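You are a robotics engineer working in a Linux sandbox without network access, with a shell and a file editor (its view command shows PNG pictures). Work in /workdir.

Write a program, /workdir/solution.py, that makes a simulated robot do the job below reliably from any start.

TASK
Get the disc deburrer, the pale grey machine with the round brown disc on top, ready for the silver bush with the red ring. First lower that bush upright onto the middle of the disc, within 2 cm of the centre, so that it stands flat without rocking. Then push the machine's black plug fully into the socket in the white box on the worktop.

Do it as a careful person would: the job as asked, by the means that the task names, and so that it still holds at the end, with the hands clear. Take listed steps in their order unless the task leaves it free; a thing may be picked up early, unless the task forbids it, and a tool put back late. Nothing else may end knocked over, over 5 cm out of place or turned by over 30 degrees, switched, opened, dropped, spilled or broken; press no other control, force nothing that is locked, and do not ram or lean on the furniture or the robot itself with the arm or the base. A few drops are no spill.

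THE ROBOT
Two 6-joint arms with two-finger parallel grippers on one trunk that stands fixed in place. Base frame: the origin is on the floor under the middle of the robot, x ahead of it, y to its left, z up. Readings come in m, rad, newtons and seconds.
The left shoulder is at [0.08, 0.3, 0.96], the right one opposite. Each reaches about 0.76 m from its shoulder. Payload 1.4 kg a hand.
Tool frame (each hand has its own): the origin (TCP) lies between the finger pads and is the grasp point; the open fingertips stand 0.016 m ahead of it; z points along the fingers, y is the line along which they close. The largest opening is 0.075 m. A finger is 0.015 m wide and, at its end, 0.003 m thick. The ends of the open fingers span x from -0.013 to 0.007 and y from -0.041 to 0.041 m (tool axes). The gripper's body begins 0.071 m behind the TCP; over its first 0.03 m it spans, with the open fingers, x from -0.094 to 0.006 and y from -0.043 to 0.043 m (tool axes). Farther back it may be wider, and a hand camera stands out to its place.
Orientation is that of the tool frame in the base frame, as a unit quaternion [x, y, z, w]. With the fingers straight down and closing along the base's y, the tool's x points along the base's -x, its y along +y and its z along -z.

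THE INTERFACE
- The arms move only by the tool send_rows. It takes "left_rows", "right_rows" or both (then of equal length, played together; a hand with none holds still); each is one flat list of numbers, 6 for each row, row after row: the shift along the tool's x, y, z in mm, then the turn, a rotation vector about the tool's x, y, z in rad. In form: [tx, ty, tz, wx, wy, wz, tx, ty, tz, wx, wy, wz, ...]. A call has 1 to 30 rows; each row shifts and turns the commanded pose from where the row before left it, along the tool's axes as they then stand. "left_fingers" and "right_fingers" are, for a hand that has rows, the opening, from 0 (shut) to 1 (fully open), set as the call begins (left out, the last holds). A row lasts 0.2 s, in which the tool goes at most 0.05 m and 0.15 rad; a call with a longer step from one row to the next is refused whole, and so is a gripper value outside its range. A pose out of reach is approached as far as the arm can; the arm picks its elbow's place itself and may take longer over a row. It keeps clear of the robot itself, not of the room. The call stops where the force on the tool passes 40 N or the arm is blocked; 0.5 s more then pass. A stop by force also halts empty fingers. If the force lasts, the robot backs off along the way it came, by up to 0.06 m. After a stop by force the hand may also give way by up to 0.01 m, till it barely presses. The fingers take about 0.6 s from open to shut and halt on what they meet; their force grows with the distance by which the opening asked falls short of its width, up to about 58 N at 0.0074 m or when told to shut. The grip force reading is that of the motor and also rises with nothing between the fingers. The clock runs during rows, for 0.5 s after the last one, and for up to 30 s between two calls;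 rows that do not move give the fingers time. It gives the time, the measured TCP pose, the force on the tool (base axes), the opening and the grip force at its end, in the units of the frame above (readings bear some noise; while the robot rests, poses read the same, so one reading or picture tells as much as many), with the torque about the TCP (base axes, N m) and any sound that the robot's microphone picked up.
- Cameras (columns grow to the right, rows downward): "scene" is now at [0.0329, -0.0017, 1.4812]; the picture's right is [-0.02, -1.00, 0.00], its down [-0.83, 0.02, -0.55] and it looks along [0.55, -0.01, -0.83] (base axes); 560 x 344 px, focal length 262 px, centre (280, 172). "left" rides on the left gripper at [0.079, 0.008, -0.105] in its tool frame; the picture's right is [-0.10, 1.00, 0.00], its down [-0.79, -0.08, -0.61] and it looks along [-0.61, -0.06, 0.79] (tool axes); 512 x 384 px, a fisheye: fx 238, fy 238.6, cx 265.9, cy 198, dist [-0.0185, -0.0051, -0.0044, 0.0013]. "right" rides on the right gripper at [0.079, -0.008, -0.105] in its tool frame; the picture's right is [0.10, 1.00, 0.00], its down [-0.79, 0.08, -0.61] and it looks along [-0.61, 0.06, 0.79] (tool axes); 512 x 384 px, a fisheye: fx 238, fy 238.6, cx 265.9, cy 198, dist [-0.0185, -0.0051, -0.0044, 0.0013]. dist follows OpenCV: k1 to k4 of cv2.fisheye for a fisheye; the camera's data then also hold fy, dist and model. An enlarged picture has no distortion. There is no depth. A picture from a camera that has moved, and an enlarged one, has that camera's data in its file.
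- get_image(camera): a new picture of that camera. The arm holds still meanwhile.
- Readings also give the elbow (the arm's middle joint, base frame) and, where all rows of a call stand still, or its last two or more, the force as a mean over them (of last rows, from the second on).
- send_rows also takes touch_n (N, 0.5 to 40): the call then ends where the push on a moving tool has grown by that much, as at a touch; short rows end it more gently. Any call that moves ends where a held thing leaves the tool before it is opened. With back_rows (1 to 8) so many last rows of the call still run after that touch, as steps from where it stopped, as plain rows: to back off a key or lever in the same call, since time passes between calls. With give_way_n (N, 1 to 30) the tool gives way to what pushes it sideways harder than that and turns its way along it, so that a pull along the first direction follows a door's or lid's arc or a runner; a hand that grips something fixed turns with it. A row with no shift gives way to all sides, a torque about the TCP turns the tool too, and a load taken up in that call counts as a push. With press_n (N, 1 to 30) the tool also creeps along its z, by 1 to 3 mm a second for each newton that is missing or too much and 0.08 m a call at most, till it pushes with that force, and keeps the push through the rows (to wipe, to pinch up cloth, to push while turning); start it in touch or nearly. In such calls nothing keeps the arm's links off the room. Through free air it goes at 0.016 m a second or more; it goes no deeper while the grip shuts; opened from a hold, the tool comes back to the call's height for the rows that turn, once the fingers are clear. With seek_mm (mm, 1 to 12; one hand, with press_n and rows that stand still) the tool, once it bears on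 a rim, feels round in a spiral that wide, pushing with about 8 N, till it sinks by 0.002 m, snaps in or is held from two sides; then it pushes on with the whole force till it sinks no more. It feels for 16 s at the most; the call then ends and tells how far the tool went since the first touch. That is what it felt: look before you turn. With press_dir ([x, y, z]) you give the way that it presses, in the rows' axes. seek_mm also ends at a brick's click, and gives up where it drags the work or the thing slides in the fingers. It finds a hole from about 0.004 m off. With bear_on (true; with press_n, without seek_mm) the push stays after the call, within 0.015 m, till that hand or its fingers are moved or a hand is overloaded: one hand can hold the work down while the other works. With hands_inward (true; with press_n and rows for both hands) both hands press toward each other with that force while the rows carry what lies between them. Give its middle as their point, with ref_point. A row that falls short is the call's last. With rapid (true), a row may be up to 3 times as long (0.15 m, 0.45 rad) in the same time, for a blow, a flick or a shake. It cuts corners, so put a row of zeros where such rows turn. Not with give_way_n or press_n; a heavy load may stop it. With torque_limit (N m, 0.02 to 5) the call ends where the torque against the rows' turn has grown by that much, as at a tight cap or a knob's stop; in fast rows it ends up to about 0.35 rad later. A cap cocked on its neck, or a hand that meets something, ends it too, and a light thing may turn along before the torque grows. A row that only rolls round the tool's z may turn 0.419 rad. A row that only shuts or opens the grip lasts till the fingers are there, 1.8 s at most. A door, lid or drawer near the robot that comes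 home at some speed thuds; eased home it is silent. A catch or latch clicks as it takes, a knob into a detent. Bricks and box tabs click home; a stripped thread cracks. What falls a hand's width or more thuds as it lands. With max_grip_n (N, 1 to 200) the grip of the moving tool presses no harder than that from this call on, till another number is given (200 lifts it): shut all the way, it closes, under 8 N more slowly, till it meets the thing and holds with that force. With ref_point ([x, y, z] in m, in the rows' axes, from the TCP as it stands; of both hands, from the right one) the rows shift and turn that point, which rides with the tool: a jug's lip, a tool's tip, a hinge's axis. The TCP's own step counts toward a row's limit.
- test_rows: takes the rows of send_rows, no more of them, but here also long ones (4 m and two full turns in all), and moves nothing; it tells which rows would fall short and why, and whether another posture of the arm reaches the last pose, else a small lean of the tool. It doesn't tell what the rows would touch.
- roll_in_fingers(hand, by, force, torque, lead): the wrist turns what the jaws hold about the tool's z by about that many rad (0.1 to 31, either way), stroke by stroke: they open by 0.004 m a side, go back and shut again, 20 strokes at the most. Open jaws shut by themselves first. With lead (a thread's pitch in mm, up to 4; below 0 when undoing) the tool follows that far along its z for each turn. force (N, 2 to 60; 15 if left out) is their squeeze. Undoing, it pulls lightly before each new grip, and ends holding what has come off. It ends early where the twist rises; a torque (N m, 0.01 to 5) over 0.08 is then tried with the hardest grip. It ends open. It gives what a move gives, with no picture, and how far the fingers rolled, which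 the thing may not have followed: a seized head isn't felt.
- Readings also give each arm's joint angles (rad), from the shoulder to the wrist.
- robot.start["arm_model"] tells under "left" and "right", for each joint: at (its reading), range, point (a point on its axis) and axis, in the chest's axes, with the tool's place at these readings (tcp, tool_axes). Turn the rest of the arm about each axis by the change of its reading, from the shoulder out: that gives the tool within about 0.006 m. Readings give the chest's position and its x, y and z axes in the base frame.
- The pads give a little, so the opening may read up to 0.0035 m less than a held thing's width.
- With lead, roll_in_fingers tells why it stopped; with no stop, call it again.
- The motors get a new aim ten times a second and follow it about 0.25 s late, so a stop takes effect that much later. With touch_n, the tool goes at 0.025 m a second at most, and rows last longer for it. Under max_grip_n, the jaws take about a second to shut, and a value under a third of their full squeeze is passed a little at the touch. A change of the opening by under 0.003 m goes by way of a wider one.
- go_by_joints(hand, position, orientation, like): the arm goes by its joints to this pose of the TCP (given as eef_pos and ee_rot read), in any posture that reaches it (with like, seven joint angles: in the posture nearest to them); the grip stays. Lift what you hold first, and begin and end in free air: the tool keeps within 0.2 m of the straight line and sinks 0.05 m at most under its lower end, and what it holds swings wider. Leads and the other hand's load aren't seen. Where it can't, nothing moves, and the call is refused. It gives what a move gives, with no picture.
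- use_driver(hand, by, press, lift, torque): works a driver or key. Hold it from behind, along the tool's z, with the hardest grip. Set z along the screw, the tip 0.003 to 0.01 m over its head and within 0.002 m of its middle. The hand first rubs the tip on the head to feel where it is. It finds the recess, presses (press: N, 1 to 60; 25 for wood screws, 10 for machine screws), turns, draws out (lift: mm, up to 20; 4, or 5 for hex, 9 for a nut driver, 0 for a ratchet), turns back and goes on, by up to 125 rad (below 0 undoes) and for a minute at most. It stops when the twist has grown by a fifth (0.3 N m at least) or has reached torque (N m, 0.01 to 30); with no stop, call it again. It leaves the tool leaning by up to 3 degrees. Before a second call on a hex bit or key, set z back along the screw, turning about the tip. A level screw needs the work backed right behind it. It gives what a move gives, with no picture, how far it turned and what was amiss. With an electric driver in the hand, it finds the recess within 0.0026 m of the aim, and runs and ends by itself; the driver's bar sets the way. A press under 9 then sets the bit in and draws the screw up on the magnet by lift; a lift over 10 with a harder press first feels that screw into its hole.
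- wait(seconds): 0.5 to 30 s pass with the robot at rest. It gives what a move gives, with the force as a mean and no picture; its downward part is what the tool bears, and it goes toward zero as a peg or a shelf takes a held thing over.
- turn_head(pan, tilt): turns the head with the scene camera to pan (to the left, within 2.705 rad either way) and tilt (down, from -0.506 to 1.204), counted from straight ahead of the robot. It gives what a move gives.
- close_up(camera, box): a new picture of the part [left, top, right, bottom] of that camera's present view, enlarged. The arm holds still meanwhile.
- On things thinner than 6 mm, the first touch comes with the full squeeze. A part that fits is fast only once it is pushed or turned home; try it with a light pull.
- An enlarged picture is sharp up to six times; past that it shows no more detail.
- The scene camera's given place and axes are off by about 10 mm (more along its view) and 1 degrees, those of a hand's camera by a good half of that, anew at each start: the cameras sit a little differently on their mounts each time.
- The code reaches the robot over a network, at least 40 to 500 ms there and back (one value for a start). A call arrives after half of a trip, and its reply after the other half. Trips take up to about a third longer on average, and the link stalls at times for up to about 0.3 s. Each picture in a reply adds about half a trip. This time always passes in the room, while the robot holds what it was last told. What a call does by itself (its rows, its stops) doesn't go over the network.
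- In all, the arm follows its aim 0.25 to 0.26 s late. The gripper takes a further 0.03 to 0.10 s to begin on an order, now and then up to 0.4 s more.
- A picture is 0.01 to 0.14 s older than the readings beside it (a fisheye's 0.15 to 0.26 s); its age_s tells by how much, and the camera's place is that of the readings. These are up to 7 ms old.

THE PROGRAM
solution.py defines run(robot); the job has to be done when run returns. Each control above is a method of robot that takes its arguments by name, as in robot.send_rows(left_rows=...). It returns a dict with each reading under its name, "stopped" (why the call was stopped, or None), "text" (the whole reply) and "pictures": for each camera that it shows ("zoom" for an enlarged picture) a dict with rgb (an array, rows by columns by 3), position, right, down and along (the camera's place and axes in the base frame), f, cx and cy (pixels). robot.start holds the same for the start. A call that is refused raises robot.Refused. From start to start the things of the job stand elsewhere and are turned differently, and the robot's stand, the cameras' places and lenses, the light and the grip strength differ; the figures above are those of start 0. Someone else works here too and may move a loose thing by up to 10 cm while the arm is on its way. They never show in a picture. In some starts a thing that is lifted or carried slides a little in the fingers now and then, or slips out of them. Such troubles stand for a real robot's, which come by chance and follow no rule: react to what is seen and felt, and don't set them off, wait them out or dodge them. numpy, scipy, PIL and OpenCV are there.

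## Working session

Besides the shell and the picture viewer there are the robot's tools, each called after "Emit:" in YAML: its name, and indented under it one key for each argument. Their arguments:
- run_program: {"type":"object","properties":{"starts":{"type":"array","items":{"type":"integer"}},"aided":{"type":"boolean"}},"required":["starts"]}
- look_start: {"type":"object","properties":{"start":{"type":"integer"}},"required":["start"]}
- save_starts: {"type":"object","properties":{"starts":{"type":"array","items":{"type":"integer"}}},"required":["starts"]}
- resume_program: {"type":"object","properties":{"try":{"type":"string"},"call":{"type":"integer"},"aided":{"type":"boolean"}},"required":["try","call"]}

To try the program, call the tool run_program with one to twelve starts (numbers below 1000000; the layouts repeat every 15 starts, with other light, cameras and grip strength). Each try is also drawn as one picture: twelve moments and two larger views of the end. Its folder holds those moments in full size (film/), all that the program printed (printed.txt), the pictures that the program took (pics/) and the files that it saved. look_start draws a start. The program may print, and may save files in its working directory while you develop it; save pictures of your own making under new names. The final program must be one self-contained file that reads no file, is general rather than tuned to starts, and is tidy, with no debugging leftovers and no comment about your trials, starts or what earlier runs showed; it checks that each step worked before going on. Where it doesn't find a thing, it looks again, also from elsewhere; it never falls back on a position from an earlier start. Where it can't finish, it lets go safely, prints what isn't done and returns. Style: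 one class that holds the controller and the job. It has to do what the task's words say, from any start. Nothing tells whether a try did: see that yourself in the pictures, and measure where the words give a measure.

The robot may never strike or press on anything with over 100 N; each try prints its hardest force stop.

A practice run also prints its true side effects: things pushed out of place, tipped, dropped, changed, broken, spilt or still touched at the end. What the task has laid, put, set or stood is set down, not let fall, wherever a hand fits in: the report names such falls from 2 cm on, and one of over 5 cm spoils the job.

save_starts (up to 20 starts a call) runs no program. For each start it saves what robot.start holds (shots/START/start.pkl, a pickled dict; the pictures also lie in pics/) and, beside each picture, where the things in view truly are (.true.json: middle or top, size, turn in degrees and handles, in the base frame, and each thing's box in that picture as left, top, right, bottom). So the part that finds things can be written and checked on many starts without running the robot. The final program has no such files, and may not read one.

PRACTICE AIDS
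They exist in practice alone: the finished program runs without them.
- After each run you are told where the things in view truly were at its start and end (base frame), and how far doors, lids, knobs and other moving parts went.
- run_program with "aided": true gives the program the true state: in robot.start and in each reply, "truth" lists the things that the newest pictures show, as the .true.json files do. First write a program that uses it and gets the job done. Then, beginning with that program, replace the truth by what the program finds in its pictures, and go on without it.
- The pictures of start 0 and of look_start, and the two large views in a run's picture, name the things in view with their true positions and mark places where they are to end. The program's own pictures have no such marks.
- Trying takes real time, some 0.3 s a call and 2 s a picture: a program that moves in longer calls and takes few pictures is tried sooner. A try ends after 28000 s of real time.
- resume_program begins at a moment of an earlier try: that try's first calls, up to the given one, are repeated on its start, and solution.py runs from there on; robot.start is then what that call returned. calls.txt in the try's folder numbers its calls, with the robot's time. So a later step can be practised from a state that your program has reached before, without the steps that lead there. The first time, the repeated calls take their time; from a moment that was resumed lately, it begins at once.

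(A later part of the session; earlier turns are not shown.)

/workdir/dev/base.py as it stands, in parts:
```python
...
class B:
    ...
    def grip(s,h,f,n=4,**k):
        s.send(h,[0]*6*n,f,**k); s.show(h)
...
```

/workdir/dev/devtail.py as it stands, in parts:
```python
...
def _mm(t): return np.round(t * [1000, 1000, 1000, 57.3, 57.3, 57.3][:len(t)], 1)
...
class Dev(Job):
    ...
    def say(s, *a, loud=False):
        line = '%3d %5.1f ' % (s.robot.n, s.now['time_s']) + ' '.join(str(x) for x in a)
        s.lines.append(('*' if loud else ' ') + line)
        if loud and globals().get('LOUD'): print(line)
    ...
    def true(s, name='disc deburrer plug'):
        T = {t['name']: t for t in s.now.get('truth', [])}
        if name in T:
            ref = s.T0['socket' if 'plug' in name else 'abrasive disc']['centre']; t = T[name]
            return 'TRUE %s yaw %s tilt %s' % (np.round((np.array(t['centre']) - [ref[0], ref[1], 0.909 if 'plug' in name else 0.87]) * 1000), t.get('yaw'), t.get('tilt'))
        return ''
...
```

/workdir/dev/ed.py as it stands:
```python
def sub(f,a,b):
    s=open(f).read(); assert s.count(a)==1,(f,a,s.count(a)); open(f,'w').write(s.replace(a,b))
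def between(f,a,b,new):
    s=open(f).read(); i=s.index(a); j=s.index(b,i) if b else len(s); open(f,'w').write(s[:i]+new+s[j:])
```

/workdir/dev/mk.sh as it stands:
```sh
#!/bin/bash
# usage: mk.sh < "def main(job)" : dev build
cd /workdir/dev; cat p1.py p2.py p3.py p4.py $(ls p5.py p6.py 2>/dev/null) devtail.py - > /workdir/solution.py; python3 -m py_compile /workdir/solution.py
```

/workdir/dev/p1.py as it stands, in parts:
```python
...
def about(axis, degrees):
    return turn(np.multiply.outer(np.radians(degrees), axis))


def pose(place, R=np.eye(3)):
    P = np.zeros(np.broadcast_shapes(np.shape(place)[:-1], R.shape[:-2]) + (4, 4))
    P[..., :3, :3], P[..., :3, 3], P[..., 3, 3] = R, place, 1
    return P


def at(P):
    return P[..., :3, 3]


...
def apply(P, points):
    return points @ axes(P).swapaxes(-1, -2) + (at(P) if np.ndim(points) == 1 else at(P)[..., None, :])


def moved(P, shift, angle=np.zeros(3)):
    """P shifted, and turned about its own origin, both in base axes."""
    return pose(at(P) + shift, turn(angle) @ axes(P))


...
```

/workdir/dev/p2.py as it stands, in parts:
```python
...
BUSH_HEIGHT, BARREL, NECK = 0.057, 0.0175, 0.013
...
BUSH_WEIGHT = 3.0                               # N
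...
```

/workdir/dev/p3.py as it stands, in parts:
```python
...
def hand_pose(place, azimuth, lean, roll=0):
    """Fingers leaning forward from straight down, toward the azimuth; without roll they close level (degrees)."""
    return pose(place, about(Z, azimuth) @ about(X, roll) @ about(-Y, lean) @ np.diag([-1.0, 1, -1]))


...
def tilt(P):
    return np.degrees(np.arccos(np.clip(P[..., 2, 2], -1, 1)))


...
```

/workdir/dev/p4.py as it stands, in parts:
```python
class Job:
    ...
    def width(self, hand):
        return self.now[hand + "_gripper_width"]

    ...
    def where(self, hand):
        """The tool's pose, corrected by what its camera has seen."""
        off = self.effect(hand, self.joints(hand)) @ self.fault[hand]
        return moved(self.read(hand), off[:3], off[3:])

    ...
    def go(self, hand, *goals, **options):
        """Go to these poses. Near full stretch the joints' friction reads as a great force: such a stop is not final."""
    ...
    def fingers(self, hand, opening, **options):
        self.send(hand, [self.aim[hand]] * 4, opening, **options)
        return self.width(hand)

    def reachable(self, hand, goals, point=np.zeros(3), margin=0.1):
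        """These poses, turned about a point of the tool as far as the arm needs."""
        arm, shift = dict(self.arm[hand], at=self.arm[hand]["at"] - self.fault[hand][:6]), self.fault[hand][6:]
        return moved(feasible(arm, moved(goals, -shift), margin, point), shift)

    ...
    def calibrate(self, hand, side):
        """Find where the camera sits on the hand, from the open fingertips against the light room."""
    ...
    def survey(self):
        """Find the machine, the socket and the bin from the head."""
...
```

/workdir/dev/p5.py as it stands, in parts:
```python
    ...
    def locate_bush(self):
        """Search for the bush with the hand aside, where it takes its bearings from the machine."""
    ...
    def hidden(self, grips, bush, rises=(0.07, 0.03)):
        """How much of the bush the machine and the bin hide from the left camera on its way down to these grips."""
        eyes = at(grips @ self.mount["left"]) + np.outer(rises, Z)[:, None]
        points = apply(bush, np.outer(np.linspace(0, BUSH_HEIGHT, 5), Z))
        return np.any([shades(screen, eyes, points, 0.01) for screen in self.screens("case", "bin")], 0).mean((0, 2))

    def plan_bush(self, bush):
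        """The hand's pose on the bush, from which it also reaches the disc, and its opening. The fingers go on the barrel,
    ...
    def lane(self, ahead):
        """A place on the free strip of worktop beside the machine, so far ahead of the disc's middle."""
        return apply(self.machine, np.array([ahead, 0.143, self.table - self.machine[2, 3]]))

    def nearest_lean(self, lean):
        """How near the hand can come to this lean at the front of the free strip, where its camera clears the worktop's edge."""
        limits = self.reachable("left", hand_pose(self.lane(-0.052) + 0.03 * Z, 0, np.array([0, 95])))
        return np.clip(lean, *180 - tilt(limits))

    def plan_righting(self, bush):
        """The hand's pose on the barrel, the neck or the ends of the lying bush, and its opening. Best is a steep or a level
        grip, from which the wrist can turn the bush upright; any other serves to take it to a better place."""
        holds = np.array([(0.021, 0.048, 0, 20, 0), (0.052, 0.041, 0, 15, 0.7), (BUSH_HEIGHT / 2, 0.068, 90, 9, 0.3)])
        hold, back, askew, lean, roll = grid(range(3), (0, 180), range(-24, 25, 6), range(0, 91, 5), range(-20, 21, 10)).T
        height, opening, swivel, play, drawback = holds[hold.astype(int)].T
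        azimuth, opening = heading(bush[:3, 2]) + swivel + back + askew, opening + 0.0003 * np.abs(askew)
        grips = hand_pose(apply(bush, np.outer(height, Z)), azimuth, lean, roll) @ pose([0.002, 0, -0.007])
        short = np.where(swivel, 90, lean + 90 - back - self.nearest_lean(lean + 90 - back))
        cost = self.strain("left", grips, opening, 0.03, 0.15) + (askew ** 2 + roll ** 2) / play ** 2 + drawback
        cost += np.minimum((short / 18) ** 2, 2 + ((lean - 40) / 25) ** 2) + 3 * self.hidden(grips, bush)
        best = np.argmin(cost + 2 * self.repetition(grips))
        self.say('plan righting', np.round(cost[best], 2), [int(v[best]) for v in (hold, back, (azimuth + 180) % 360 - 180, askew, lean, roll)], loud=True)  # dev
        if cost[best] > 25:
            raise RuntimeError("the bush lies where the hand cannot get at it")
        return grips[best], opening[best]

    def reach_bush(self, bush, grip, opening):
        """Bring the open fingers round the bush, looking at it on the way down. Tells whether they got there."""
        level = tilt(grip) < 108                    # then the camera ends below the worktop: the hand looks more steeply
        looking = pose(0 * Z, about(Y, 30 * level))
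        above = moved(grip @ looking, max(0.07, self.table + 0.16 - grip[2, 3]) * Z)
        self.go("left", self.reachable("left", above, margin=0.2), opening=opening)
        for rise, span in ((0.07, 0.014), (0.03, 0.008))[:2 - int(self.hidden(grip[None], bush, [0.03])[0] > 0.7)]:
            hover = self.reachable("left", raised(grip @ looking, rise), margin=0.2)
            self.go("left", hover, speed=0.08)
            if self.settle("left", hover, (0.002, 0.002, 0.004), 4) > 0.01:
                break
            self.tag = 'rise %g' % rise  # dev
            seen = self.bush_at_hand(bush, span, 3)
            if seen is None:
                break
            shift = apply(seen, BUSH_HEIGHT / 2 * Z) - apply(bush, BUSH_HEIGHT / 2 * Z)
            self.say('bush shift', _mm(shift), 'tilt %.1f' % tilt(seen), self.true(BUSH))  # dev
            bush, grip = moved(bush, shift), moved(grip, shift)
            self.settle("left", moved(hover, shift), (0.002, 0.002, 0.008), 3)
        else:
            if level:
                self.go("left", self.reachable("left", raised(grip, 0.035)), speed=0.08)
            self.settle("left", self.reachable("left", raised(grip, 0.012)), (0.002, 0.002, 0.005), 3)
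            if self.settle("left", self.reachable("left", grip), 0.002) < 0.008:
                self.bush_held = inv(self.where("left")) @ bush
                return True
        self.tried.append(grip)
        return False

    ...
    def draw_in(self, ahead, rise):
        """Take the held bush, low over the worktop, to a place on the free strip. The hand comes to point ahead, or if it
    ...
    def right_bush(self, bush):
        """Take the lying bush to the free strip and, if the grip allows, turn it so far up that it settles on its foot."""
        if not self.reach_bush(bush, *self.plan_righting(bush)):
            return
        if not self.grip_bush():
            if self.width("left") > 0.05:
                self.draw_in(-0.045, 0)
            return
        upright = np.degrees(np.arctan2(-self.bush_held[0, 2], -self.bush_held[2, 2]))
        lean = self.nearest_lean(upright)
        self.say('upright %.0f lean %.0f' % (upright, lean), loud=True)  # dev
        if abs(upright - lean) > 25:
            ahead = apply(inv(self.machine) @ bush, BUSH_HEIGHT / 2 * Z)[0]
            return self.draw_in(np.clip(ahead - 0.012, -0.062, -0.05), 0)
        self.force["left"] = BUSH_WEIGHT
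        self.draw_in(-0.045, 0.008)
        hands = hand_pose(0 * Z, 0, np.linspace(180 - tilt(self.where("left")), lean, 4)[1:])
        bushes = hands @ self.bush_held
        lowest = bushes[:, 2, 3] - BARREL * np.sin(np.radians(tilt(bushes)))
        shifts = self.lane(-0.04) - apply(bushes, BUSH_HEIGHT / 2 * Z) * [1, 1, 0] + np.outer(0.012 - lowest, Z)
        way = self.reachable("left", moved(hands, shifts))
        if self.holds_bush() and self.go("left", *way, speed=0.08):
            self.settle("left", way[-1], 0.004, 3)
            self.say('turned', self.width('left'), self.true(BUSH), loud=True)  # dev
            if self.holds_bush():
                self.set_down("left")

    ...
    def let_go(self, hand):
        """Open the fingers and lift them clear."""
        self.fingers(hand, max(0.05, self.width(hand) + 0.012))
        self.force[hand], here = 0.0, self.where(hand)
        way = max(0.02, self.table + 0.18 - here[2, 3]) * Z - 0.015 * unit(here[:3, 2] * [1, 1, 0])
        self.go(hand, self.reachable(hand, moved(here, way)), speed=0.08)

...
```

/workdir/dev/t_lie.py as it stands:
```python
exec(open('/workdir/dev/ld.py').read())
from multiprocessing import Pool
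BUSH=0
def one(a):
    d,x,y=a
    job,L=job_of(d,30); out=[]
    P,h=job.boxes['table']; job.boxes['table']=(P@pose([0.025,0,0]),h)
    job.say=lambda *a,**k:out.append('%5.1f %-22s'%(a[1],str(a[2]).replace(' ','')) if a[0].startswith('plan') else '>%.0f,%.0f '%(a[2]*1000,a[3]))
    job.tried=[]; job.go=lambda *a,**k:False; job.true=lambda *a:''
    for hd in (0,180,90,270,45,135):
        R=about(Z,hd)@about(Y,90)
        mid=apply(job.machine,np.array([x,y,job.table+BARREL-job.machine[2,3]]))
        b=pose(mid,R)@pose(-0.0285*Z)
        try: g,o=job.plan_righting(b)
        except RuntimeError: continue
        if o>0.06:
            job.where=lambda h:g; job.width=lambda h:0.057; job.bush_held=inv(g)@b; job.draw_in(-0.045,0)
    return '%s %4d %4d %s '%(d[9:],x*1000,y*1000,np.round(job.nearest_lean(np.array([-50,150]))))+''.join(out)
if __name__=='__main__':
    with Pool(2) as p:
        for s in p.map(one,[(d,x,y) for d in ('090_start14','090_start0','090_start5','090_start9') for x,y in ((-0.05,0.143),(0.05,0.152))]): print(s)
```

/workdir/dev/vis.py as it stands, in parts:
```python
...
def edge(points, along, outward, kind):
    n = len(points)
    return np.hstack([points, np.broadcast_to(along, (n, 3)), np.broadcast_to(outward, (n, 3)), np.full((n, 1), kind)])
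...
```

View /workdir/dev/t.png

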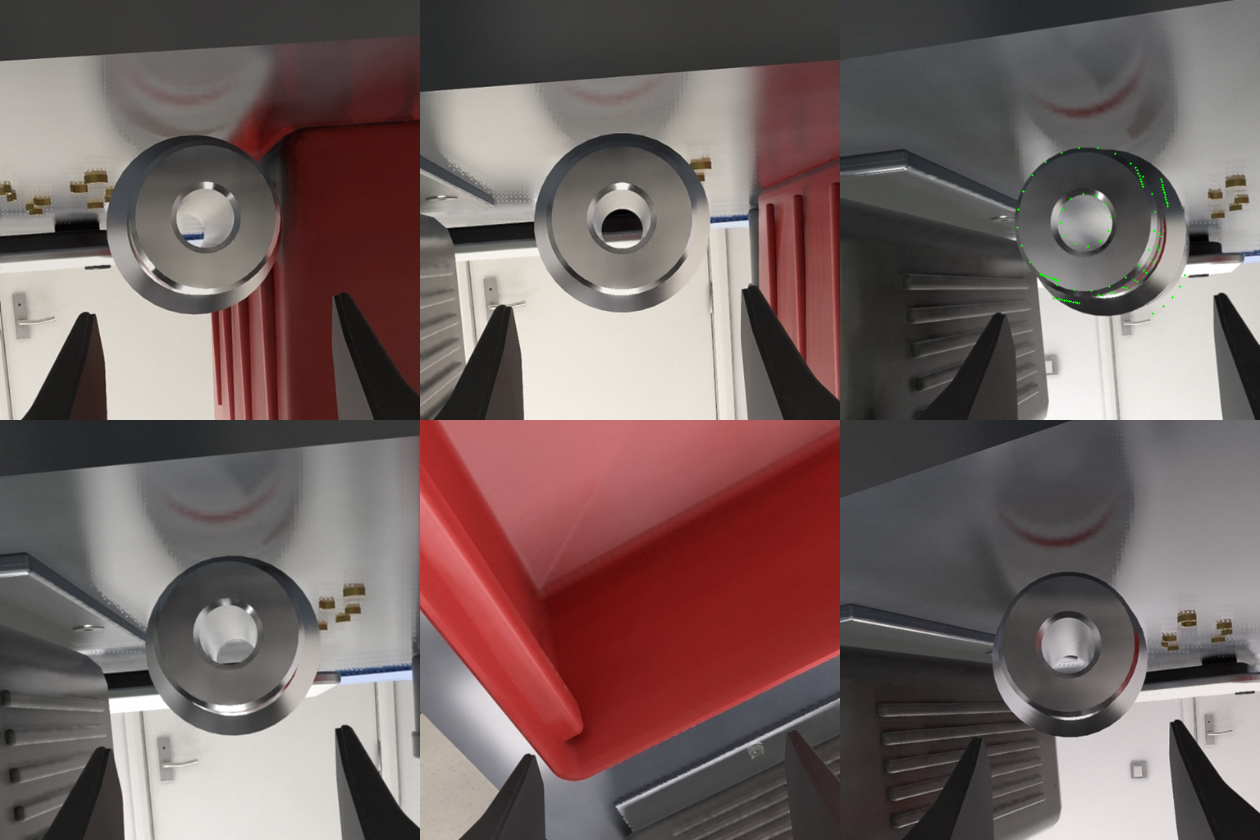

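```bash
cd /workdir/dev; mkdir -p old/v91; cp p?.py old/v91/
for s in 2 4 7; do sed -n '/plan righting/,/bush width/p' ../runs/091_start$s/lines.txt | grep "bush " | cut -c1-110; done; sed -n '/^\*145 .*plan/,/bush width/p' ../runs/091_start12/lines.txt | grep "bush " | cut -c1-110
cat > e.py <<'E'
from ed import *
between('p5.py','    def nearest_lean','    def plan_righting','''    def nearest_lean(self, lean):
        """How near the hand can come to this lean at the front of the free strip, where its camera clears the worktop's edge."""
        places = np.array([self.lane(-0.075), self.lane(-0.047)]) + 0.03 * Z
        return np.clip(lean, *180 - tilt(self.reachable("left", hand_pose(places, 0, np.array([0, 95])))))

''')
sub('p5.py',''' + 3 * self.hidden(grips, bush)
''',''' + 15 * self.hidden(grips, bush, [0.07]) ** 2
''')
sub('p5.py','''        for rise, span in ((0.07, 0.014), (0.03, 0.008))[:2 - int(self.hidden(grip[None], bush, [0.03])[0] > 0.7)]:
''','''        looks = 1 if level or self.hidden(grip[None], bush, [0.03])[0] > 0.7 else 2
        for rise, span in ((0.07, 0.014), (0.03, 0.008))[:looks]:
''')
sub('p5.py','''        self.force["left"] = BUSH_WEIGHT
        self.draw_in(-0.045, 0.008)
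''','''        self.force["left"], ahead = BUSH_WEIGHT, -0.068 if lean < 45 else -0.04     # it will settle away from its leaning top
        self.draw_in(ahead, 0.008)
''')
sub('p5.py','shifts = self.lane(-0.04) -','shifts = self.lane(ahead) -')
E
python3 e.py
cat > exp_t.py <<'E'
CAP=330
def main(job):
    c=job.T0[BUSH]['centre']; key=round(c[0]*1000)+round(c[1]*1000)
    way={635:0,710:0,678:90,722:30,712:-90,680:180,716:200,692:-120,570:-20,644:-135,666:170,663:0}.get(key,key*37%360)
    job.survey(); job.calibrate('left',1)
    for _ in range(3):
        b=job.locate_bush()
        g,o=job.plan_bush(b)
        if abs(way)<40 and (at(b)-at(job.machine))[0]<-0.04: g,o=job.reachable('left',hand_pose(at(b)+0.03*Z,0,71)@pose(-0.003*Z)),0.05
        if job.reach_bush(b,g,o): break
        job.let_go('left')
    job.fingers('left',0); job.force['left']=BUSH_WEIGHT
    job.draw_in(-0.04,0.012)
    d=about(Z,way)@X; h=job.where('left'); mid=pose(apply(job.bush_held,BUSH_HEIGHT/2*Z))
    g=moved(h@mid,[0.0 if abs(way)<40 else 0.04,-0.006*d[1],0.0 if abs(way)<40 else 0.012],np.cross(Z,d)*np.radians(56))@inv(mid)
    job.go('left',job.reachable('left',g),speed=0.08); job.say('TILTED',way,job.true(BUSH),loud=True); job.fingers('left',0.05); job.let_go('left'); job.tried=[]
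    job.say('STAGED',way,loud=True)
    for _ in range(9):
        bush=job.locate_bush()
        job.say('bush from head', _mm(at(bush) - at(job.machine)), job.true(BUSH), loud=True)
        if tilt(bush)<45: print('upright'); return
        job.right_bush(bush); job.say('end', job.width('left'), job.true(BUSH), loud=True); job.let_go('left')
E
bash mk.sh < exp_t.py; sed -i "s/('090_start14','090_start0','090_start5','090_start9')/('091_start14','091_start13')/; s/^    P,h=job.boxes.*$//" t_lie.py; python3 t_lie.py 2>&1 | tail
```

```text
  46  82.9 bush 0.64 1.00
  46  82.9 bush shift [1.4 7.8 3. ] tilt 89.2 TRUE [-23. 151.  18.] yaw -92.0 tilt 90
  52  89.2 bush 0.62 1.00
  52  89.2 bush shift [ 7.9  2.  -1.6] tilt 88.5 TRUE [-23. 151.  18.] yaw -92.0 tilt 90
* 60 100.5 bush width 34.2 TRUE [-24. 153.  17.] yaw -89.0 tilt 90
  46  85.0 bush 0.65 0.91
  46  85.0 bush shift [-1.5  1.4  5.3] tilt 88.9 TRUE [-45. 195.  17.] yaw -88.0 tilt 90
  51  91.2 bush 0.53 0.93
  51  91.2 bush shift [ 1.3  2.4 -0.6] tilt 90.4 TRUE [-45. 195.  17.] yaw -88.0 tilt 90
* 57 101.9 bush width 25.1 TRUE [-45. 196.  17.] yaw -90.0 tilt 90
  49  90.9 bush 0.56 1.00
  49  90.9 bush shift [2.6 3.2 7.7] tilt 89.7 TRUE [-29. 125.  18.] yaw -88.0 tilt 90
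  58 102.9 bush 0.62 1.00
  58 102.9 bush shift [ 0.2 -0.6 -0.3] tilt 90.0 TRUE [-29. 125.  18.] yaw -88.0 tilt 90
* 68 117.9 bush width 34.3 TRUE [-29. 126.  17.] yaw -96.0 tilt 90
 151 431.5 bush 0.66 1.00
 151 431.5 bush shift [1.9 8.1 5.4] tilt 89.1 TRUE [-51. 140.  18.] yaw 92.0 tilt 90
 158 440.2 bush 0.56 1.00
 158 440.2 bush shift [ 0.5 -0.8 -0.5] tilt 89.4 TRUE [-51. 140.  18.] yaw 92.0 tilt 90
*163 449.3 bush width 34.3 TRUE [-49. 142.  17.] yaw 82.0 tilt 90
14  -50  143 [ 2. 90.]   0.7 [0,0,0,0,10,0]          0.5 [0,180,0,0,85,0]        3.0 [0,180,-78,12,35,0]     1.9 [0,0,-90,0,15,10]       1.9 [0,0,57,12,10,-10]      0.8 [0,180,-33,12,85,0]   
14   50  152 [ 2. 90.]   2.5 [0,0,0,0,25,0]          2.6 [0,180,0,0,40,0]        4.1 [2,180,6,6,35,0]      >0,-79   4.1 [2,0,6,6,35,0]        >0,-79   5.3 [0,0,21,-24,35,-10]     4.6 [0,180,-27,18,35,10]  
13  -50  143 [21. 95.]   2.0 [0,0,-6,-6,25,0]        1.6 [0,180,0,0,90,0]        3.4 [2,180,0,0,55,0]      >-15,-35   3.4 [2,0,0,0,55,0]        >15,20   3.8 [0,0,57,12,15,-10]      2.3 [0,180,-33,12,90,0]   
13   50  152 [21. 95.]   3.4 [0,0,12,12,50,0]        3.7 [1,180,6,6,50,0]       14.9 [2,180,0,0,45,10]     >-15,-75  14.9 [2,0,0,0,45,10]       >-15,-75   7.5 [0,0,21,-24,45,-10]    19.9 [0,180,-21,24,35,10]  
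```

Emit:
run_program:
  starts: [0,1,2,3,4,5,6,7,9,12,13,14]
  aided: true

```text
start 0: the program ran to its end; ended at 211 s after 89 calls; force stops 0; side effects: none; picture: runs/092_start0/film.png
truly, at the start (base frame, m): red-ringed short bush middle [0.512, 0.123, 0.899], turned 118.0 degrees; abrasive disc middle [0.597, 0.0, 0.961], turned to 0.0 degrees (shut 0.0, open 360.0); disc deburrer plug middle [0.632, -0.117, 0.891], turned -1.0 degrees; socket middle [0.557, -0.147, 0.898], turned 90.0 degrees; reject bin middle [0.64, 0.26, 0.915], turned 90.0 degrees; disc deburrer cord middle [0.642, -0.142, 0.889]; suction head middle [0.595, -0.53, 0.89], turned 90.0 degrees; vent button middle [0.595, -0.53, 0.922], slid to -0.0 (shut 0.0, open 0.003); machined bush middle [0.8, -0.142, 0.902], turned 90.0 degrees; finished part carrier middle [0.8, -0.11, 0.876], turned 90.0 degrees
truly, at the end (base frame, m): red-ringed short bush middle [0.545, 0.14, 0.899], turned -114.0 degrees; abrasive disc middle [0.597, 0.0, 0.961], turned to 0.0 degrees (shut 0.0, open 360.0); disc deburrer plug middle [0.632, -0.117, 0.891], turned -1.0 degrees; socket middle [0.557, -0.147, 0.898], turned 90.0 degrees; reject bin middle [0.64, 0.26, 0.915], turned 90.0 degrees; disc deburrer cord middle [0.642, -0.142, 0.889]; suction head middle [0.595, -0.53, 0.89], turned 90.0 degrees; vent button middle [0.595, -0.53, 0.922], slid to -0.0 (shut 0.0, open 0.003); machined bush middle [0.8, -0.142, 0.902], turned 90.0 degrees; finished part carrier middle [0.8, -0.11, 0.876], turned 90.0 degrees
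truly, parts that move: abrasive disc turns from 0 (shut) to 360 (open) degrees: 0 at the start, 0 to 0 on the way, 0 at the end; vent button slides from 0 (shut) to 3 (open) mm: -0 at the start, -0 to -0 on the way, -0 at the end
upright

start 1: the program ran to its end; ended at 221 s after 82 calls; force stops 0; side effects: none; picture: runs/092_start1/film.png
truly, at the start (base frame, m): red-ringed short bush middle [0.561, 0.149, 0.899], turned 23.0 degrees; abrasive disc middle [0.647, 0.0, 0.961], turned to 0.0 degrees (shut 0.0, open 360.0); disc deburrer plug middle [0.68, -0.16, 0.891], turned -9.0 degrees; socket middle [0.607, -0.147, 0.898], turned 90.0 degrees; reject bin middle [0.69, 0.26, 0.915], turned 90.0 degrees; disc deburrer cord middle [0.689, -0.145, 0.889]; suction head middle [0.645, -0.53, 0.89], turned 90.0 degrees; vent button middle [0.645, -0.53, 0.922], slid to -0.0 (shut 0.0, open 0.003)
truly, at the end (base frame, m): red-ringed short bush middle [0.565, 0.136, 0.899], turned 18.0 degrees; abrasive disc middle [0.647, 0.0, 0.961], turned to 0.0 degrees (shut 0.0, open 360.0); disc deburrer plug middle [0.68, -0.16, 0.891], turned -9.0 degrees; socket middle [0.607, -0.147, 0.898], turned 90.0 degrees; reject bin middle [0.69, 0.26, 0.915], turned 90.0 degrees; disc deburrer cord middle [0.689, -0.145, 0.889]; suction head middle [0.645, -0.53, 0.89], turned 90.0 degrees; vent button middle [0.645, -0.53, 0.922], slid to -0.0 (shut 0.0, open 0.003)
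truly, parts that move: abrasive disc turns from 0 (shut) to 360 (open) degrees: 0 at the start, 0 to 0 on the way, 0 at the end; vent button slides from 0 (shut) to 3 (open) mm: -0 at the start, -0 to -0 on the way, -0 at the end
upright

start 2: the program ran to its end; ended at 80 s after 47 calls; force stops 0; side effects: red-ringed short bush was let fall 3 cm into its place; picture: runs/092_start2/film.png
truly, at the start (base frame, m): red-ringed short bush middle [0.558, 0.12, 0.899], turned -127.0 degrees; abrasive disc middle [0.597, 0.0, 0.961], turned to 0.0 degrees (shut 0.0, open 360.0); disc deburrer plug middle [0.666, -0.14, 0.891], turned 35.0 degrees; socket middle [0.557, -0.147, 0.898], turned 90.0 degrees; reject bin middle [0.64, 0.26, 0.915], turned 90.0 degrees; suction head middle [0.595, -0.53, 0.89], turned 90.0 degrees; vent button middle [0.595, -0.53, 0.922], slid to -0.0 (shut 0.0, open 0.003); disc deburrer cord middle [0.667, -0.144, 0.888]; machined bush middle [0.8, -0.142, 0.902], turned 90.0 degrees; finished part carrier middle [0.8, -0.11, 0.876], turned 90.0 degrees
truly, at the end (base frame, m): red-ringed short bush middle [0.599, 0.123, 0.899], turned -117.0 degrees; abrasive disc middle [0.597, 0.0, 0.961], turned to 0.0 degrees (shut 0.0, open 360.0); disc deburrer plug middle [0.666, -0.14, 0.891], turned 35.0 degrees; socket middle [0.557, -0.147, 0.898], turned 90.0 degrees; suction head middle [0.595, -0.53, 0.89], turned 90.0 degrees; reject bin middle [0.653, 0.285, 0.915], turned 86.0 degrees; vent button middle [0.595, -0.53, 0.922], slid to -0.0 (shut 0.0, open 0.003); disc deburrer cord middle [0.667, -0.144, 0.888]; machined bush middle [0.8, -0.142, 0.902], turned 90.0 degrees; finished part carrier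 middle [0.8, -0.11, 0.876], turned 90.0 degrees
truly, parts that move: abrasive disc turns from 0 (shut) to 360 (open) degrees: 0 at the start, 0 to 0 on the way, 0 at the end; vent button slides from 0 (shut) to 3 (open) mm: -0 at the start, -0 to -0 on the way, -0 at the end
upright

start 3: the program ran to its end; ended at 167 s after 78 calls; force stops 0; side effects: none; picture: runs/092_start3/film.png
truly, at the start (base frame, m): red-ringed short bush middle [0.515, 0.207, 0.899], turned -164.0 degrees; abrasive disc middle [0.597, 0.05, 0.961], turned to 0.0 degrees (shut 0.0, open 360.0); disc deburrer plug middle [0.651, -0.085, 0.891], turned 25.0 degrees; socket middle [0.557, -0.097, 0.898], turned 90.0 degrees; reject bin middle [0.64, 0.31, 0.915], turned 90.0 degrees; suction head middle [0.595, -0.48, 0.89], turned 90.0 degrees; vent button middle [0.595, -0.48, 0.922], slid to -0.0 (shut 0.0, open 0.003); disc deburrer cord middle [0.653, -0.094, 0.887]; black nest plate middle [0.499, -0.687, 0.8], turned 90.0 degrees
truly, at the end (base frame, m): red-ringed short bush middle [0.53, 0.189, 0.899], turned -141.0 degrees; abrasive disc middle [0.597, 0.05, 0.961], turned to 0.0 degrees (shut 0.0, open 360.0); disc deburrer plug middle [0.651, -0.085, 0.891], turned 25.0 degrees; socket middle [0.557, -0.097, 0.898], turned 90.0 degrees; suction head middle [0.595, -0.48, 0.89], turned 90.0 degrees; vent button middle [0.595, -0.48, 0.922], slid to -0.0 (shut 0.0, open 0.003); reject bin middle [0.64, 0.31, 0.915], turned 90.0 degrees; disc deburrer cord middle [0.653, -0.094, 0.887]; black nest plate middle [0.499, -0.687, 0.8], turned 90.0 degrees
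truly, parts that move: abrasive disc turns from 0 (shut) to 360 (open) degrees: 0 at the start, 0 to 0 on the way, 0 at the end; vent button slides from 0 (shut) to 3 (open) mm: -0 at the start, -0 to -0 on the way, -0 at the end
upright

start 4: the program ran to its end; ended at 152 s after 71 calls; force stops 0; side effects: none; picture: runs/092_start4/film.png
truly, at the start (base frame, m): red-ringed short bush middle [0.515, 0.197, 0.899], turned 65.0 degrees; abrasive disc middle [0.597, 0.05, 0.961], turned to 0.0 degrees (shut 0.0, open 360.0); disc deburrer plug middle [0.646, -0.088, 0.891], turned 89.0 degrees; socket middle [0.557, -0.097, 0.898], turned 90.0 degrees; reject bin middle [0.64, 0.31, 0.915], turned 90.0 degrees; suction head middle [0.595, -0.48, 0.89], turned 90.0 degrees; vent button middle [0.595, -0.48, 0.922], slid to -0.0 (shut 0.0, open 0.003); disc deburrer cord middle [0.66, -0.081, 0.886]; black nest plate middle [0.499, -0.687, 0.8], turned 90.0 degrees
truly, at the end (base frame, m): red-ringed short bush middle [0.542, 0.188, 0.899], turned 100.0 degrees; abrasive disc middle [0.597, 0.05, 0.961], turned to 0.0 degrees (shut 0.0, open 360.0); disc deburrer plug middle [0.646, -0.088, 0.891], turned 89.0 degrees; socket middle [0.557, -0.097, 0.898], turned 90.0 degrees; suction head middle [0.595, -0.48, 0.89], turned 90.0 degrees; vent button middle [0.595, -0.48, 0.922], slid to -0.0 (shut 0.0, open 0.003); reject bin middle [0.64, 0.31, 0.915], turned 90.0 degrees; disc deburrer cord middle [0.66, -0.081, 0.886]; black nest plate middle [0.499, -0.687, 0.8], turned 90.0 degrees
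truly, parts that move: abrasive disc turns from 0 (shut) to 360 (open) degrees: 0 at the start, 0 to 0 on the way, 0 at the end; vent button slides from 0 (shut) to 3 (open) mm: -0 at the start, -0 to -0 on the way, -0 at the end; parts scale tare button slides from 0 (shut) to 2 (open) mm: -0 at the start, -0 to -0 on the way, -0 at the end
upright

start 5: the program ran to its end; ended at 167 s after 76 calls; force stops 0; side effects: none; picture: runs/092_start5/film.png
truly, at the start (base frame, m): red-ringed short bush middle [0.561, 0.119, 0.899], turned -80.0 degrees; abrasive disc middle [0.647, 0.0, 0.961], turned to 0.0 degrees (shut 0.0, open 360.0); disc deburrer plug middle [0.688, -0.166, 0.891], turned -129.0 degrees; socket middle [0.607, -0.147, 0.898], turned 90.0 degrees; reject bin middle [0.69, 0.26, 0.915], turned 90.0 degrees; disc deburrer cord middle [0.665, -0.113, 0.901]; suction head middle [0.645, -0.53, 0.89], turned 90.0 degrees; vent button middle [0.645, -0.53, 0.922], slid to -0.0 (shut 0.0, open 0.003)
truly, at the end (base frame, m): red-ringed short bush middle [0.599, 0.141, 0.899], turned -26.0 degrees; abrasive disc middle [0.647, 0.0, 0.961], turned to 0.0 degrees (shut 0.0, open 360.0); disc deburrer plug middle [0.688, -0.166, 0.891], turned -129.0 degrees; socket middle [0.607, -0.147, 0.898], turned 90.0 degrees; reject bin middle [0.69, 0.26, 0.915], turned 90.0 degrees; disc deburrer cord middle [0.665, -0.113, 0.901]; suction head middle [0.645, -0.53, 0.89], turned 90.0 degrees; vent button middle [0.645, -0.53, 0.922], slid to -0.0 (shut 0.0, open 0.003)
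truly, parts that move: abrasive disc turns from 0 (shut) to 360 (open) degrees: 0 at the start, 0 to 0 on the way, 0 at the end; vent button slides from 0 (shut) to 3 (open) mm: -0 at the start, -0 to -0 on the way, -0 at the end
upright

start 6: the program ran to its end; ended at 241 s after 101 calls; force stops 1, the hardest at 40 N; side effects: none; picture: runs/092_start6/film.png
truly, at the start (base frame, m): red-ringed short bush middle [0.577, 0.139, 0.899], turned 96.0 degrees; abrasive disc middle [0.597, 0.0, 0.961], turned to 0.0 degrees (shut 0.0, open 360.0); disc deburrer plug middle [0.652, -0.14, 0.891], turned 154.0 degrees; socket middle [0.557, -0.147, 0.898], turned 90.0 degrees; reject bin middle [0.64, 0.26, 0.915], turned 90.0 degrees; suction head middle [0.595, -0.53, 0.89], turned 90.0 degrees; vent button middle [0.595, -0.53, 0.922], slid to -0.0 (shut 0.0, open 0.003); disc deburrer cord middle [0.656, -0.115, 0.887]; machined bush middle [0.8, -0.142, 0.902], turned 90.0 degrees; finished part carrier middle [0.8, -0.11, 0.876], turned 90.0 degrees
truly, at the end (base frame, m): red-ringed short bush middle [0.534, 0.135, 0.899], turned -174.0 degrees; abrasive disc middle [0.597, 0.0, 0.961], turned to 0.0 degrees (shut 0.0, open 360.0); disc deburrer plug middle [0.652, -0.14, 0.891], turned 154.0 degrees; socket middle [0.557, -0.147, 0.898], turned 90.0 degrees; reject bin middle [0.64, 0.261, 0.915], turned 90.0 degrees; suction head middle [0.595, -0.53, 0.89], turned 90.0 degrees; vent button middle [0.595, -0.53, 0.922], slid to -0.0 (shut 0.0, open 0.003); disc deburrer cord middle [0.656, -0.115, 0.887]; machined bush middle [0.8, -0.142, 0.902], turned 90.0 degrees; finished part carrier middle [0.8, -0.11, 0.876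], turned 90.0 degrees
truly, parts that move: abrasive disc turns from 0 (shut) to 360 (open) degrees: 0 at the start, 0 to 0 on the way, 0 at the end; vent button slides from 0 (shut) to 3 (open) mm: -0 at the start, -0 to -0 on the way, -0 at the end
upright

start 7: the program ran to its end; ended at 246 s after 117 calls; force stops 1, the hardest at 48 N; side effects: none; picture: runs/092_start7/film.png
truly, at the start (base frame, m): red-ringed short bush middle [0.556, 0.136, 0.899], turned 160.0 degrees; abrasive disc middle [0.597, 0.0, 0.961], turned to 0.0 degrees (shut 0.0, open 360.0); disc deburrer plug middle [0.629, -0.163, 0.891], turned 12.0 degrees; socket middle [0.557, -0.147, 0.898], turned 90.0 degrees; reject bin middle [0.64, 0.26, 0.915], turned 90.0 degrees; suction head middle [0.595, -0.53, 0.89], turned 90.0 degrees; vent button middle [0.595, -0.53, 0.922], slid to -0.0 (shut 0.0, open 0.003); machined bush middle [0.8, -0.142, 0.902], turned 90.0 degrees; finished part carrier middle [0.8, -0.11, 0.876], turned 90.0 degrees
truly, at the end (base frame, m): red-ringed short bush middle [0.531, 0.136, 0.899], turned -98.0 degrees; abrasive disc middle [0.597, 0.0, 0.961], turned to 0.0 degrees (shut 0.0, open 360.0); disc deburrer plug middle [0.629, -0.163, 0.891], turned 12.0 degrees; socket middle [0.557, -0.147, 0.898], turned 90.0 degrees; disc deburrer cord middle [0.645, -0.154, 0.886]; reject bin middle [0.647, 0.259, 0.915], turned 91.0 degrees; suction head middle [0.595, -0.53, 0.89], turned 90.0 degrees; vent button middle [0.595, -0.53, 0.922], slid to -0.0 (shut 0.0, open 0.003); machined bush middle [0.8, -0.142, 0.902], turned 90.0 degrees; finished part carrier middle [0.8, -0.11, 0.876], turned 90.0 degrees
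truly, parts that move: abrasive disc turns from 0 (shut) to 360 (open) degrees: 0 at the start, 0 to 0 on the way, 0 at the end; vent button slides from 0 (shut) to 3 (open) mm: -0 at the start, -0 to -0 on the way, -0 at the end
What the left hand held has slipped out.
What the left hand held has slipped out.
upright

start 9: the program ran to its end; ended at 271 s after 98 calls; force stops 0; side effects: none; picture: runs/092_start9/film.png
truly, at the start (base frame, m): red-ringed short bush middle [0.541, 0.029, 0.899], turned 176.0 degrees; abrasive disc middle [0.597, -0.1, 0.961], turned to 0.0 degrees (shut 0.0, open 360.0); disc deburrer plug middle [0.66, -0.245, 0.891], turned -27.0 degrees; socket middle [0.557, -0.247, 0.898], turned 90.0 degrees; disc deburrer cord middle [0.649, -0.238, 0.887]; reject bin middle [0.64, 0.16, 0.915], turned 90.0 degrees; suction head middle [0.595, -0.63, 0.89], turned 90.0 degrees; vent button middle [0.595, -0.63, 0.922], slid to -0.0 (shut 0.0, open 0.003); machined bush middle [0.8, -0.242, 0.902], turned 90.0 degrees; finished part carrier middle [0.8, -0.21, 0.876], turned 90.0 degrees
truly, at the end (base frame, m): red-ringed short bush middle [0.533, 0.048, 0.899], turned -174.0 degrees; abrasive disc middle [0.597, -0.1, 0.961], turned to 0.0 degrees (shut 0.0, open 360.0); disc deburrer plug middle [0.66, -0.245, 0.891], turned -27.0 degrees; socket middle [0.557, -0.247, 0.898], turned 90.0 degrees; disc deburrer cord middle [0.649, -0.238, 0.887]; reject bin middle [0.64, 0.16, 0.915], turned 90.0 degrees; suction head middle [0.595, -0.63, 0.89], turned 90.0 degrees; vent button middle [0.595, -0.63, 0.922], slid to -0.0 (shut 0.0, open 0.003); machined bush middle [0.8, -0.242, 0.902], turned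 90.0 degrees; finished part carrier middle [0.8, -0.21, 0.876], turned 90.0 degrees
truly, parts that move: abrasive disc turns from 0 (shut) to 360 (open) degrees: 0 at the start, 0 to 0 on the way, 0 at the end; vent button slides from 0 (shut) to 3 (open) mm: -0 at the start, -0 to -0 on the way, -0 at the end
upright

start 12: the program ran to its end; ended at 259 s after 58 calls; force stops 0; side effects: bush on the floor; bush was dropped, not set down; red-ringed short bush was let fall 84 cm into its place; picture: runs/092_start12/film.png
truly, at the start (base frame, m): red-ringed short bush middle [0.524, 0.12, 0.899], turned -163.0 degrees; abrasive disc middle [0.597, 0.0, 0.961], turned to 0.0 degrees (shut 0.0, open 360.0); disc deburrer plug middle [0.671, -0.136, 0.891], turned 96.0 degrees; socket middle [0.557, -0.147, 0.898], turned 90.0 degrees; reject bin middle [0.64, 0.26, 0.915], turned 90.0 degrees; suction head middle [0.595, -0.53, 0.89], turned 90.0 degrees; vent button middle [0.595, -0.53, 0.922], slid to -0.0 (shut 0.0, open 0.003); machined bush middle [0.8, -0.142, 0.902], turned 90.0 degrees; finished part carrier middle [0.8, -0.11, 0.876], turned 90.0 degrees
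truly, at the end (base frame, m): red-ringed short bush middle [0.406, 0.266, 0.029], turned 123.0 degrees; abrasive disc middle [0.597, 0.0, 0.961], turned to 0.0 degrees (shut 0.0, open 360.0); disc deburrer plug middle [0.671, -0.136, 0.891], turned 96.0 degrees; socket middle [0.557, -0.147, 0.898], turned 90.0 degrees; suction head middle [0.595, -0.53, 0.89], turned 90.0 degrees; vent button middle [0.595, -0.53, 0.922], slid to -0.0 (shut 0.0, open 0.003); disc deburrer cord middle [0.682, -0.124, 0.888]; reject bin middle [0.64, 0.26, 0.915], turned 90.0 degrees; machined bush middle [0.8, -0.142, 0.902], turned 90.0 degrees; finished part carrier middle [0.8, -0.11, 0.876], turned 90.0 degrees
truly, parts that move: abrasive disc turns from 0 (shut) to 360 (open) degrees: 0 at the start, 0 to 0 on the way, 0 at the end; vent button slides from 0 (shut) to 3 (open) mm: -0 at the start, -0 to -0 on the way, -0 at the end
the bush is not to be seen

start 13: the program ran to its end; ended at 348 s after 97 calls; force stops 1, the hardest at 40 N; side effects: bush tipped; red-ringed short bush was let fall 3 cm into its place; picture: runs/092_start13/film.png
truly, at the start (base frame, m): red-ringed short bush middle [0.568, 0.098, 0.899], turned 152.0 degrees; abrasive disc middle [0.647, -0.05, 0.961], turned to 0.0 degrees (shut 0.0, open 360.0); disc deburrer plug middle [0.713, -0.201, 0.891], turned 3.0 degrees; socket middle [0.607, -0.197, 0.898], turned 90.0 degrees; reject bin middle [0.69, 0.21, 0.915], turned 90.0 degrees; suction head middle [0.645, -0.58, 0.89], turned 90.0 degrees; vent button middle [0.645, -0.58, 0.922], slid to -0.0 (shut 0.0, open 0.003)
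truly, at the end (base frame, m): red-ringed short bush middle [0.669, 0.115, 0.888], turned 180.0 degrees; abrasive disc middle [0.647, -0.05, 0.961], turned to 0.0 degrees (shut 0.0, open 360.0); disc deburrer plug middle [0.713, -0.201, 0.891], turned 3.0 degrees; socket middle [0.607, -0.197, 0.898], turned 90.0 degrees; reject bin middle [0.69, 0.212, 0.915], turned 89.0 degrees; parts scale middle [0.92, 0.04, 0.879], turned 90.0 degrees; lid middle [0.93, 0.22, 0.933], turned 90.0 degrees; sample tin middle [0.93, 0.22, 0.9], turned 90.0 degrees; disc deburrer cord middle [0.709, -0.199, 0.887]; finished part carrier middle [0.85, -0.16, 0.876], turned 90.0 degrees; suction head middle [0.645, -0.58, 0.89], turned 90.0 degrees; machined bush middle [0.918, -0.127, 0.902], turned 90.0 degrees; vent button middle [0.645, -0.58, 0.922], slid to -0.0 (shut 0.0, open 0.003); machined bush middle [0.85, -0.192, 0.902], turned 90.0 degrees; machined bush middle [0.918, -0.192, 0.902], turned 90.0 degrees
truly, parts that move: abrasive disc turns from 0 (shut) to 360 (open) degrees: 0 at the start, 0 to 0 on the way, 0 at the end; vent button slides from 0 (shut) to 3 (open) mm: -0 at the start, -0 to -0 on the way, -0 at the end; parts scale tare button slides from 0 (shut) to 2 (open) mm: -0 at the start, -0 to -0 on the way, -0 at the end
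dev time cap

start 14: the program ran to its end; ended at 74 s after 38 calls; force stops 0; side effects: none; picture: runs/092_start14/film.png
truly, at the start (base frame, m): red-ringed short bush middle [0.5, 0.163, 0.899], turned 71.0 degrees; abrasive disc middle [0.547, 0.0, 0.961], turned to 0.0 degrees (shut 0.0, open 360.0); disc deburrer plug middle [0.594, -0.179, 0.891], turned -77.0 degrees; socket middle [0.507, -0.147, 0.898], turned 90.0 degrees; disc deburrer cord middle [0.583, -0.143, 0.89]; suction head middle [0.545, -0.53, 0.89], turned 90.0 degrees; vent button middle [0.545, -0.53, 0.922], slid to -0.0 (shut 0.0, open 0.003); reject bin middle [0.59, 0.26, 0.915], turned 90.0 degrees; machined bush middle [0.75, -0.142, 0.902], turned 90.0 degrees; finished part carrier middle [0.75, -0.11, 0.876], turned 90.0 degrees; square cover plate middle [0.826, -0.31, 0.871], turned 86.0 degrees; square cover plate middle [0.828, -0.415, 0.871], turned 91.0 degrees; black nest plate middle [0.449, -0.737, 0.8], turned 90.0 degrees; machined bush middle [0.818, -0.142, 0.902], turned 90.0 degrees
truly, at the end (base frame, m): red-ringed short bush middle [0.499, 0.137, 0.899], turned 83.0 degrees; abrasive disc middle [0.547, 0.0, 0.961], turned to 0.0 degrees (shut 0.0, open 360.0); disc deburrer plug middle [0.594, -0.179, 0.891], turned -77.0 degrees; socket middle [0.507, -0.147, 0.898], turned 90.0 degrees; disc deburrer cord middle [0.583, -0.143, 0.89]; suction head middle [0.545, -0.53, 0.89], turned 90.0 degrees; vent button middle [0.545, -0.53, 0.922], slid to -0.0 (shut 0.0, open 0.003); reject bin middle [0.59, 0.26, 0.915], turned 90.0 degrees; machined bush middle [0.75, -0.142, 0.902], turned 90.0 degrees; finished part carrier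 middle [0.75, -0.11, 0.876], turned 90.0 degrees; square cover plate middle [0.826, -0.31, 0.871], turned 86.0 degrees; square cover plate middle [0.828, -0.415, 0.871], turned 91.0 degrees; black nest plate middle [0.449, -0.737, 0.8], turned 90.0 degrees; machined bush middle [0.818, -0.142, 0.902], turned 90.0 degrees
truly, parts that move: abrasive disc turns from 0 (shut) to 360 (open) degrees: 0 at the start, 0 to 0 on the way, 0 at the end; vent button slides from 0 (shut) to 3 (open) mm: -0 at the start, -0 to -0 on the way, -0 at the end
What the left hand held has slipped out.
upright
```

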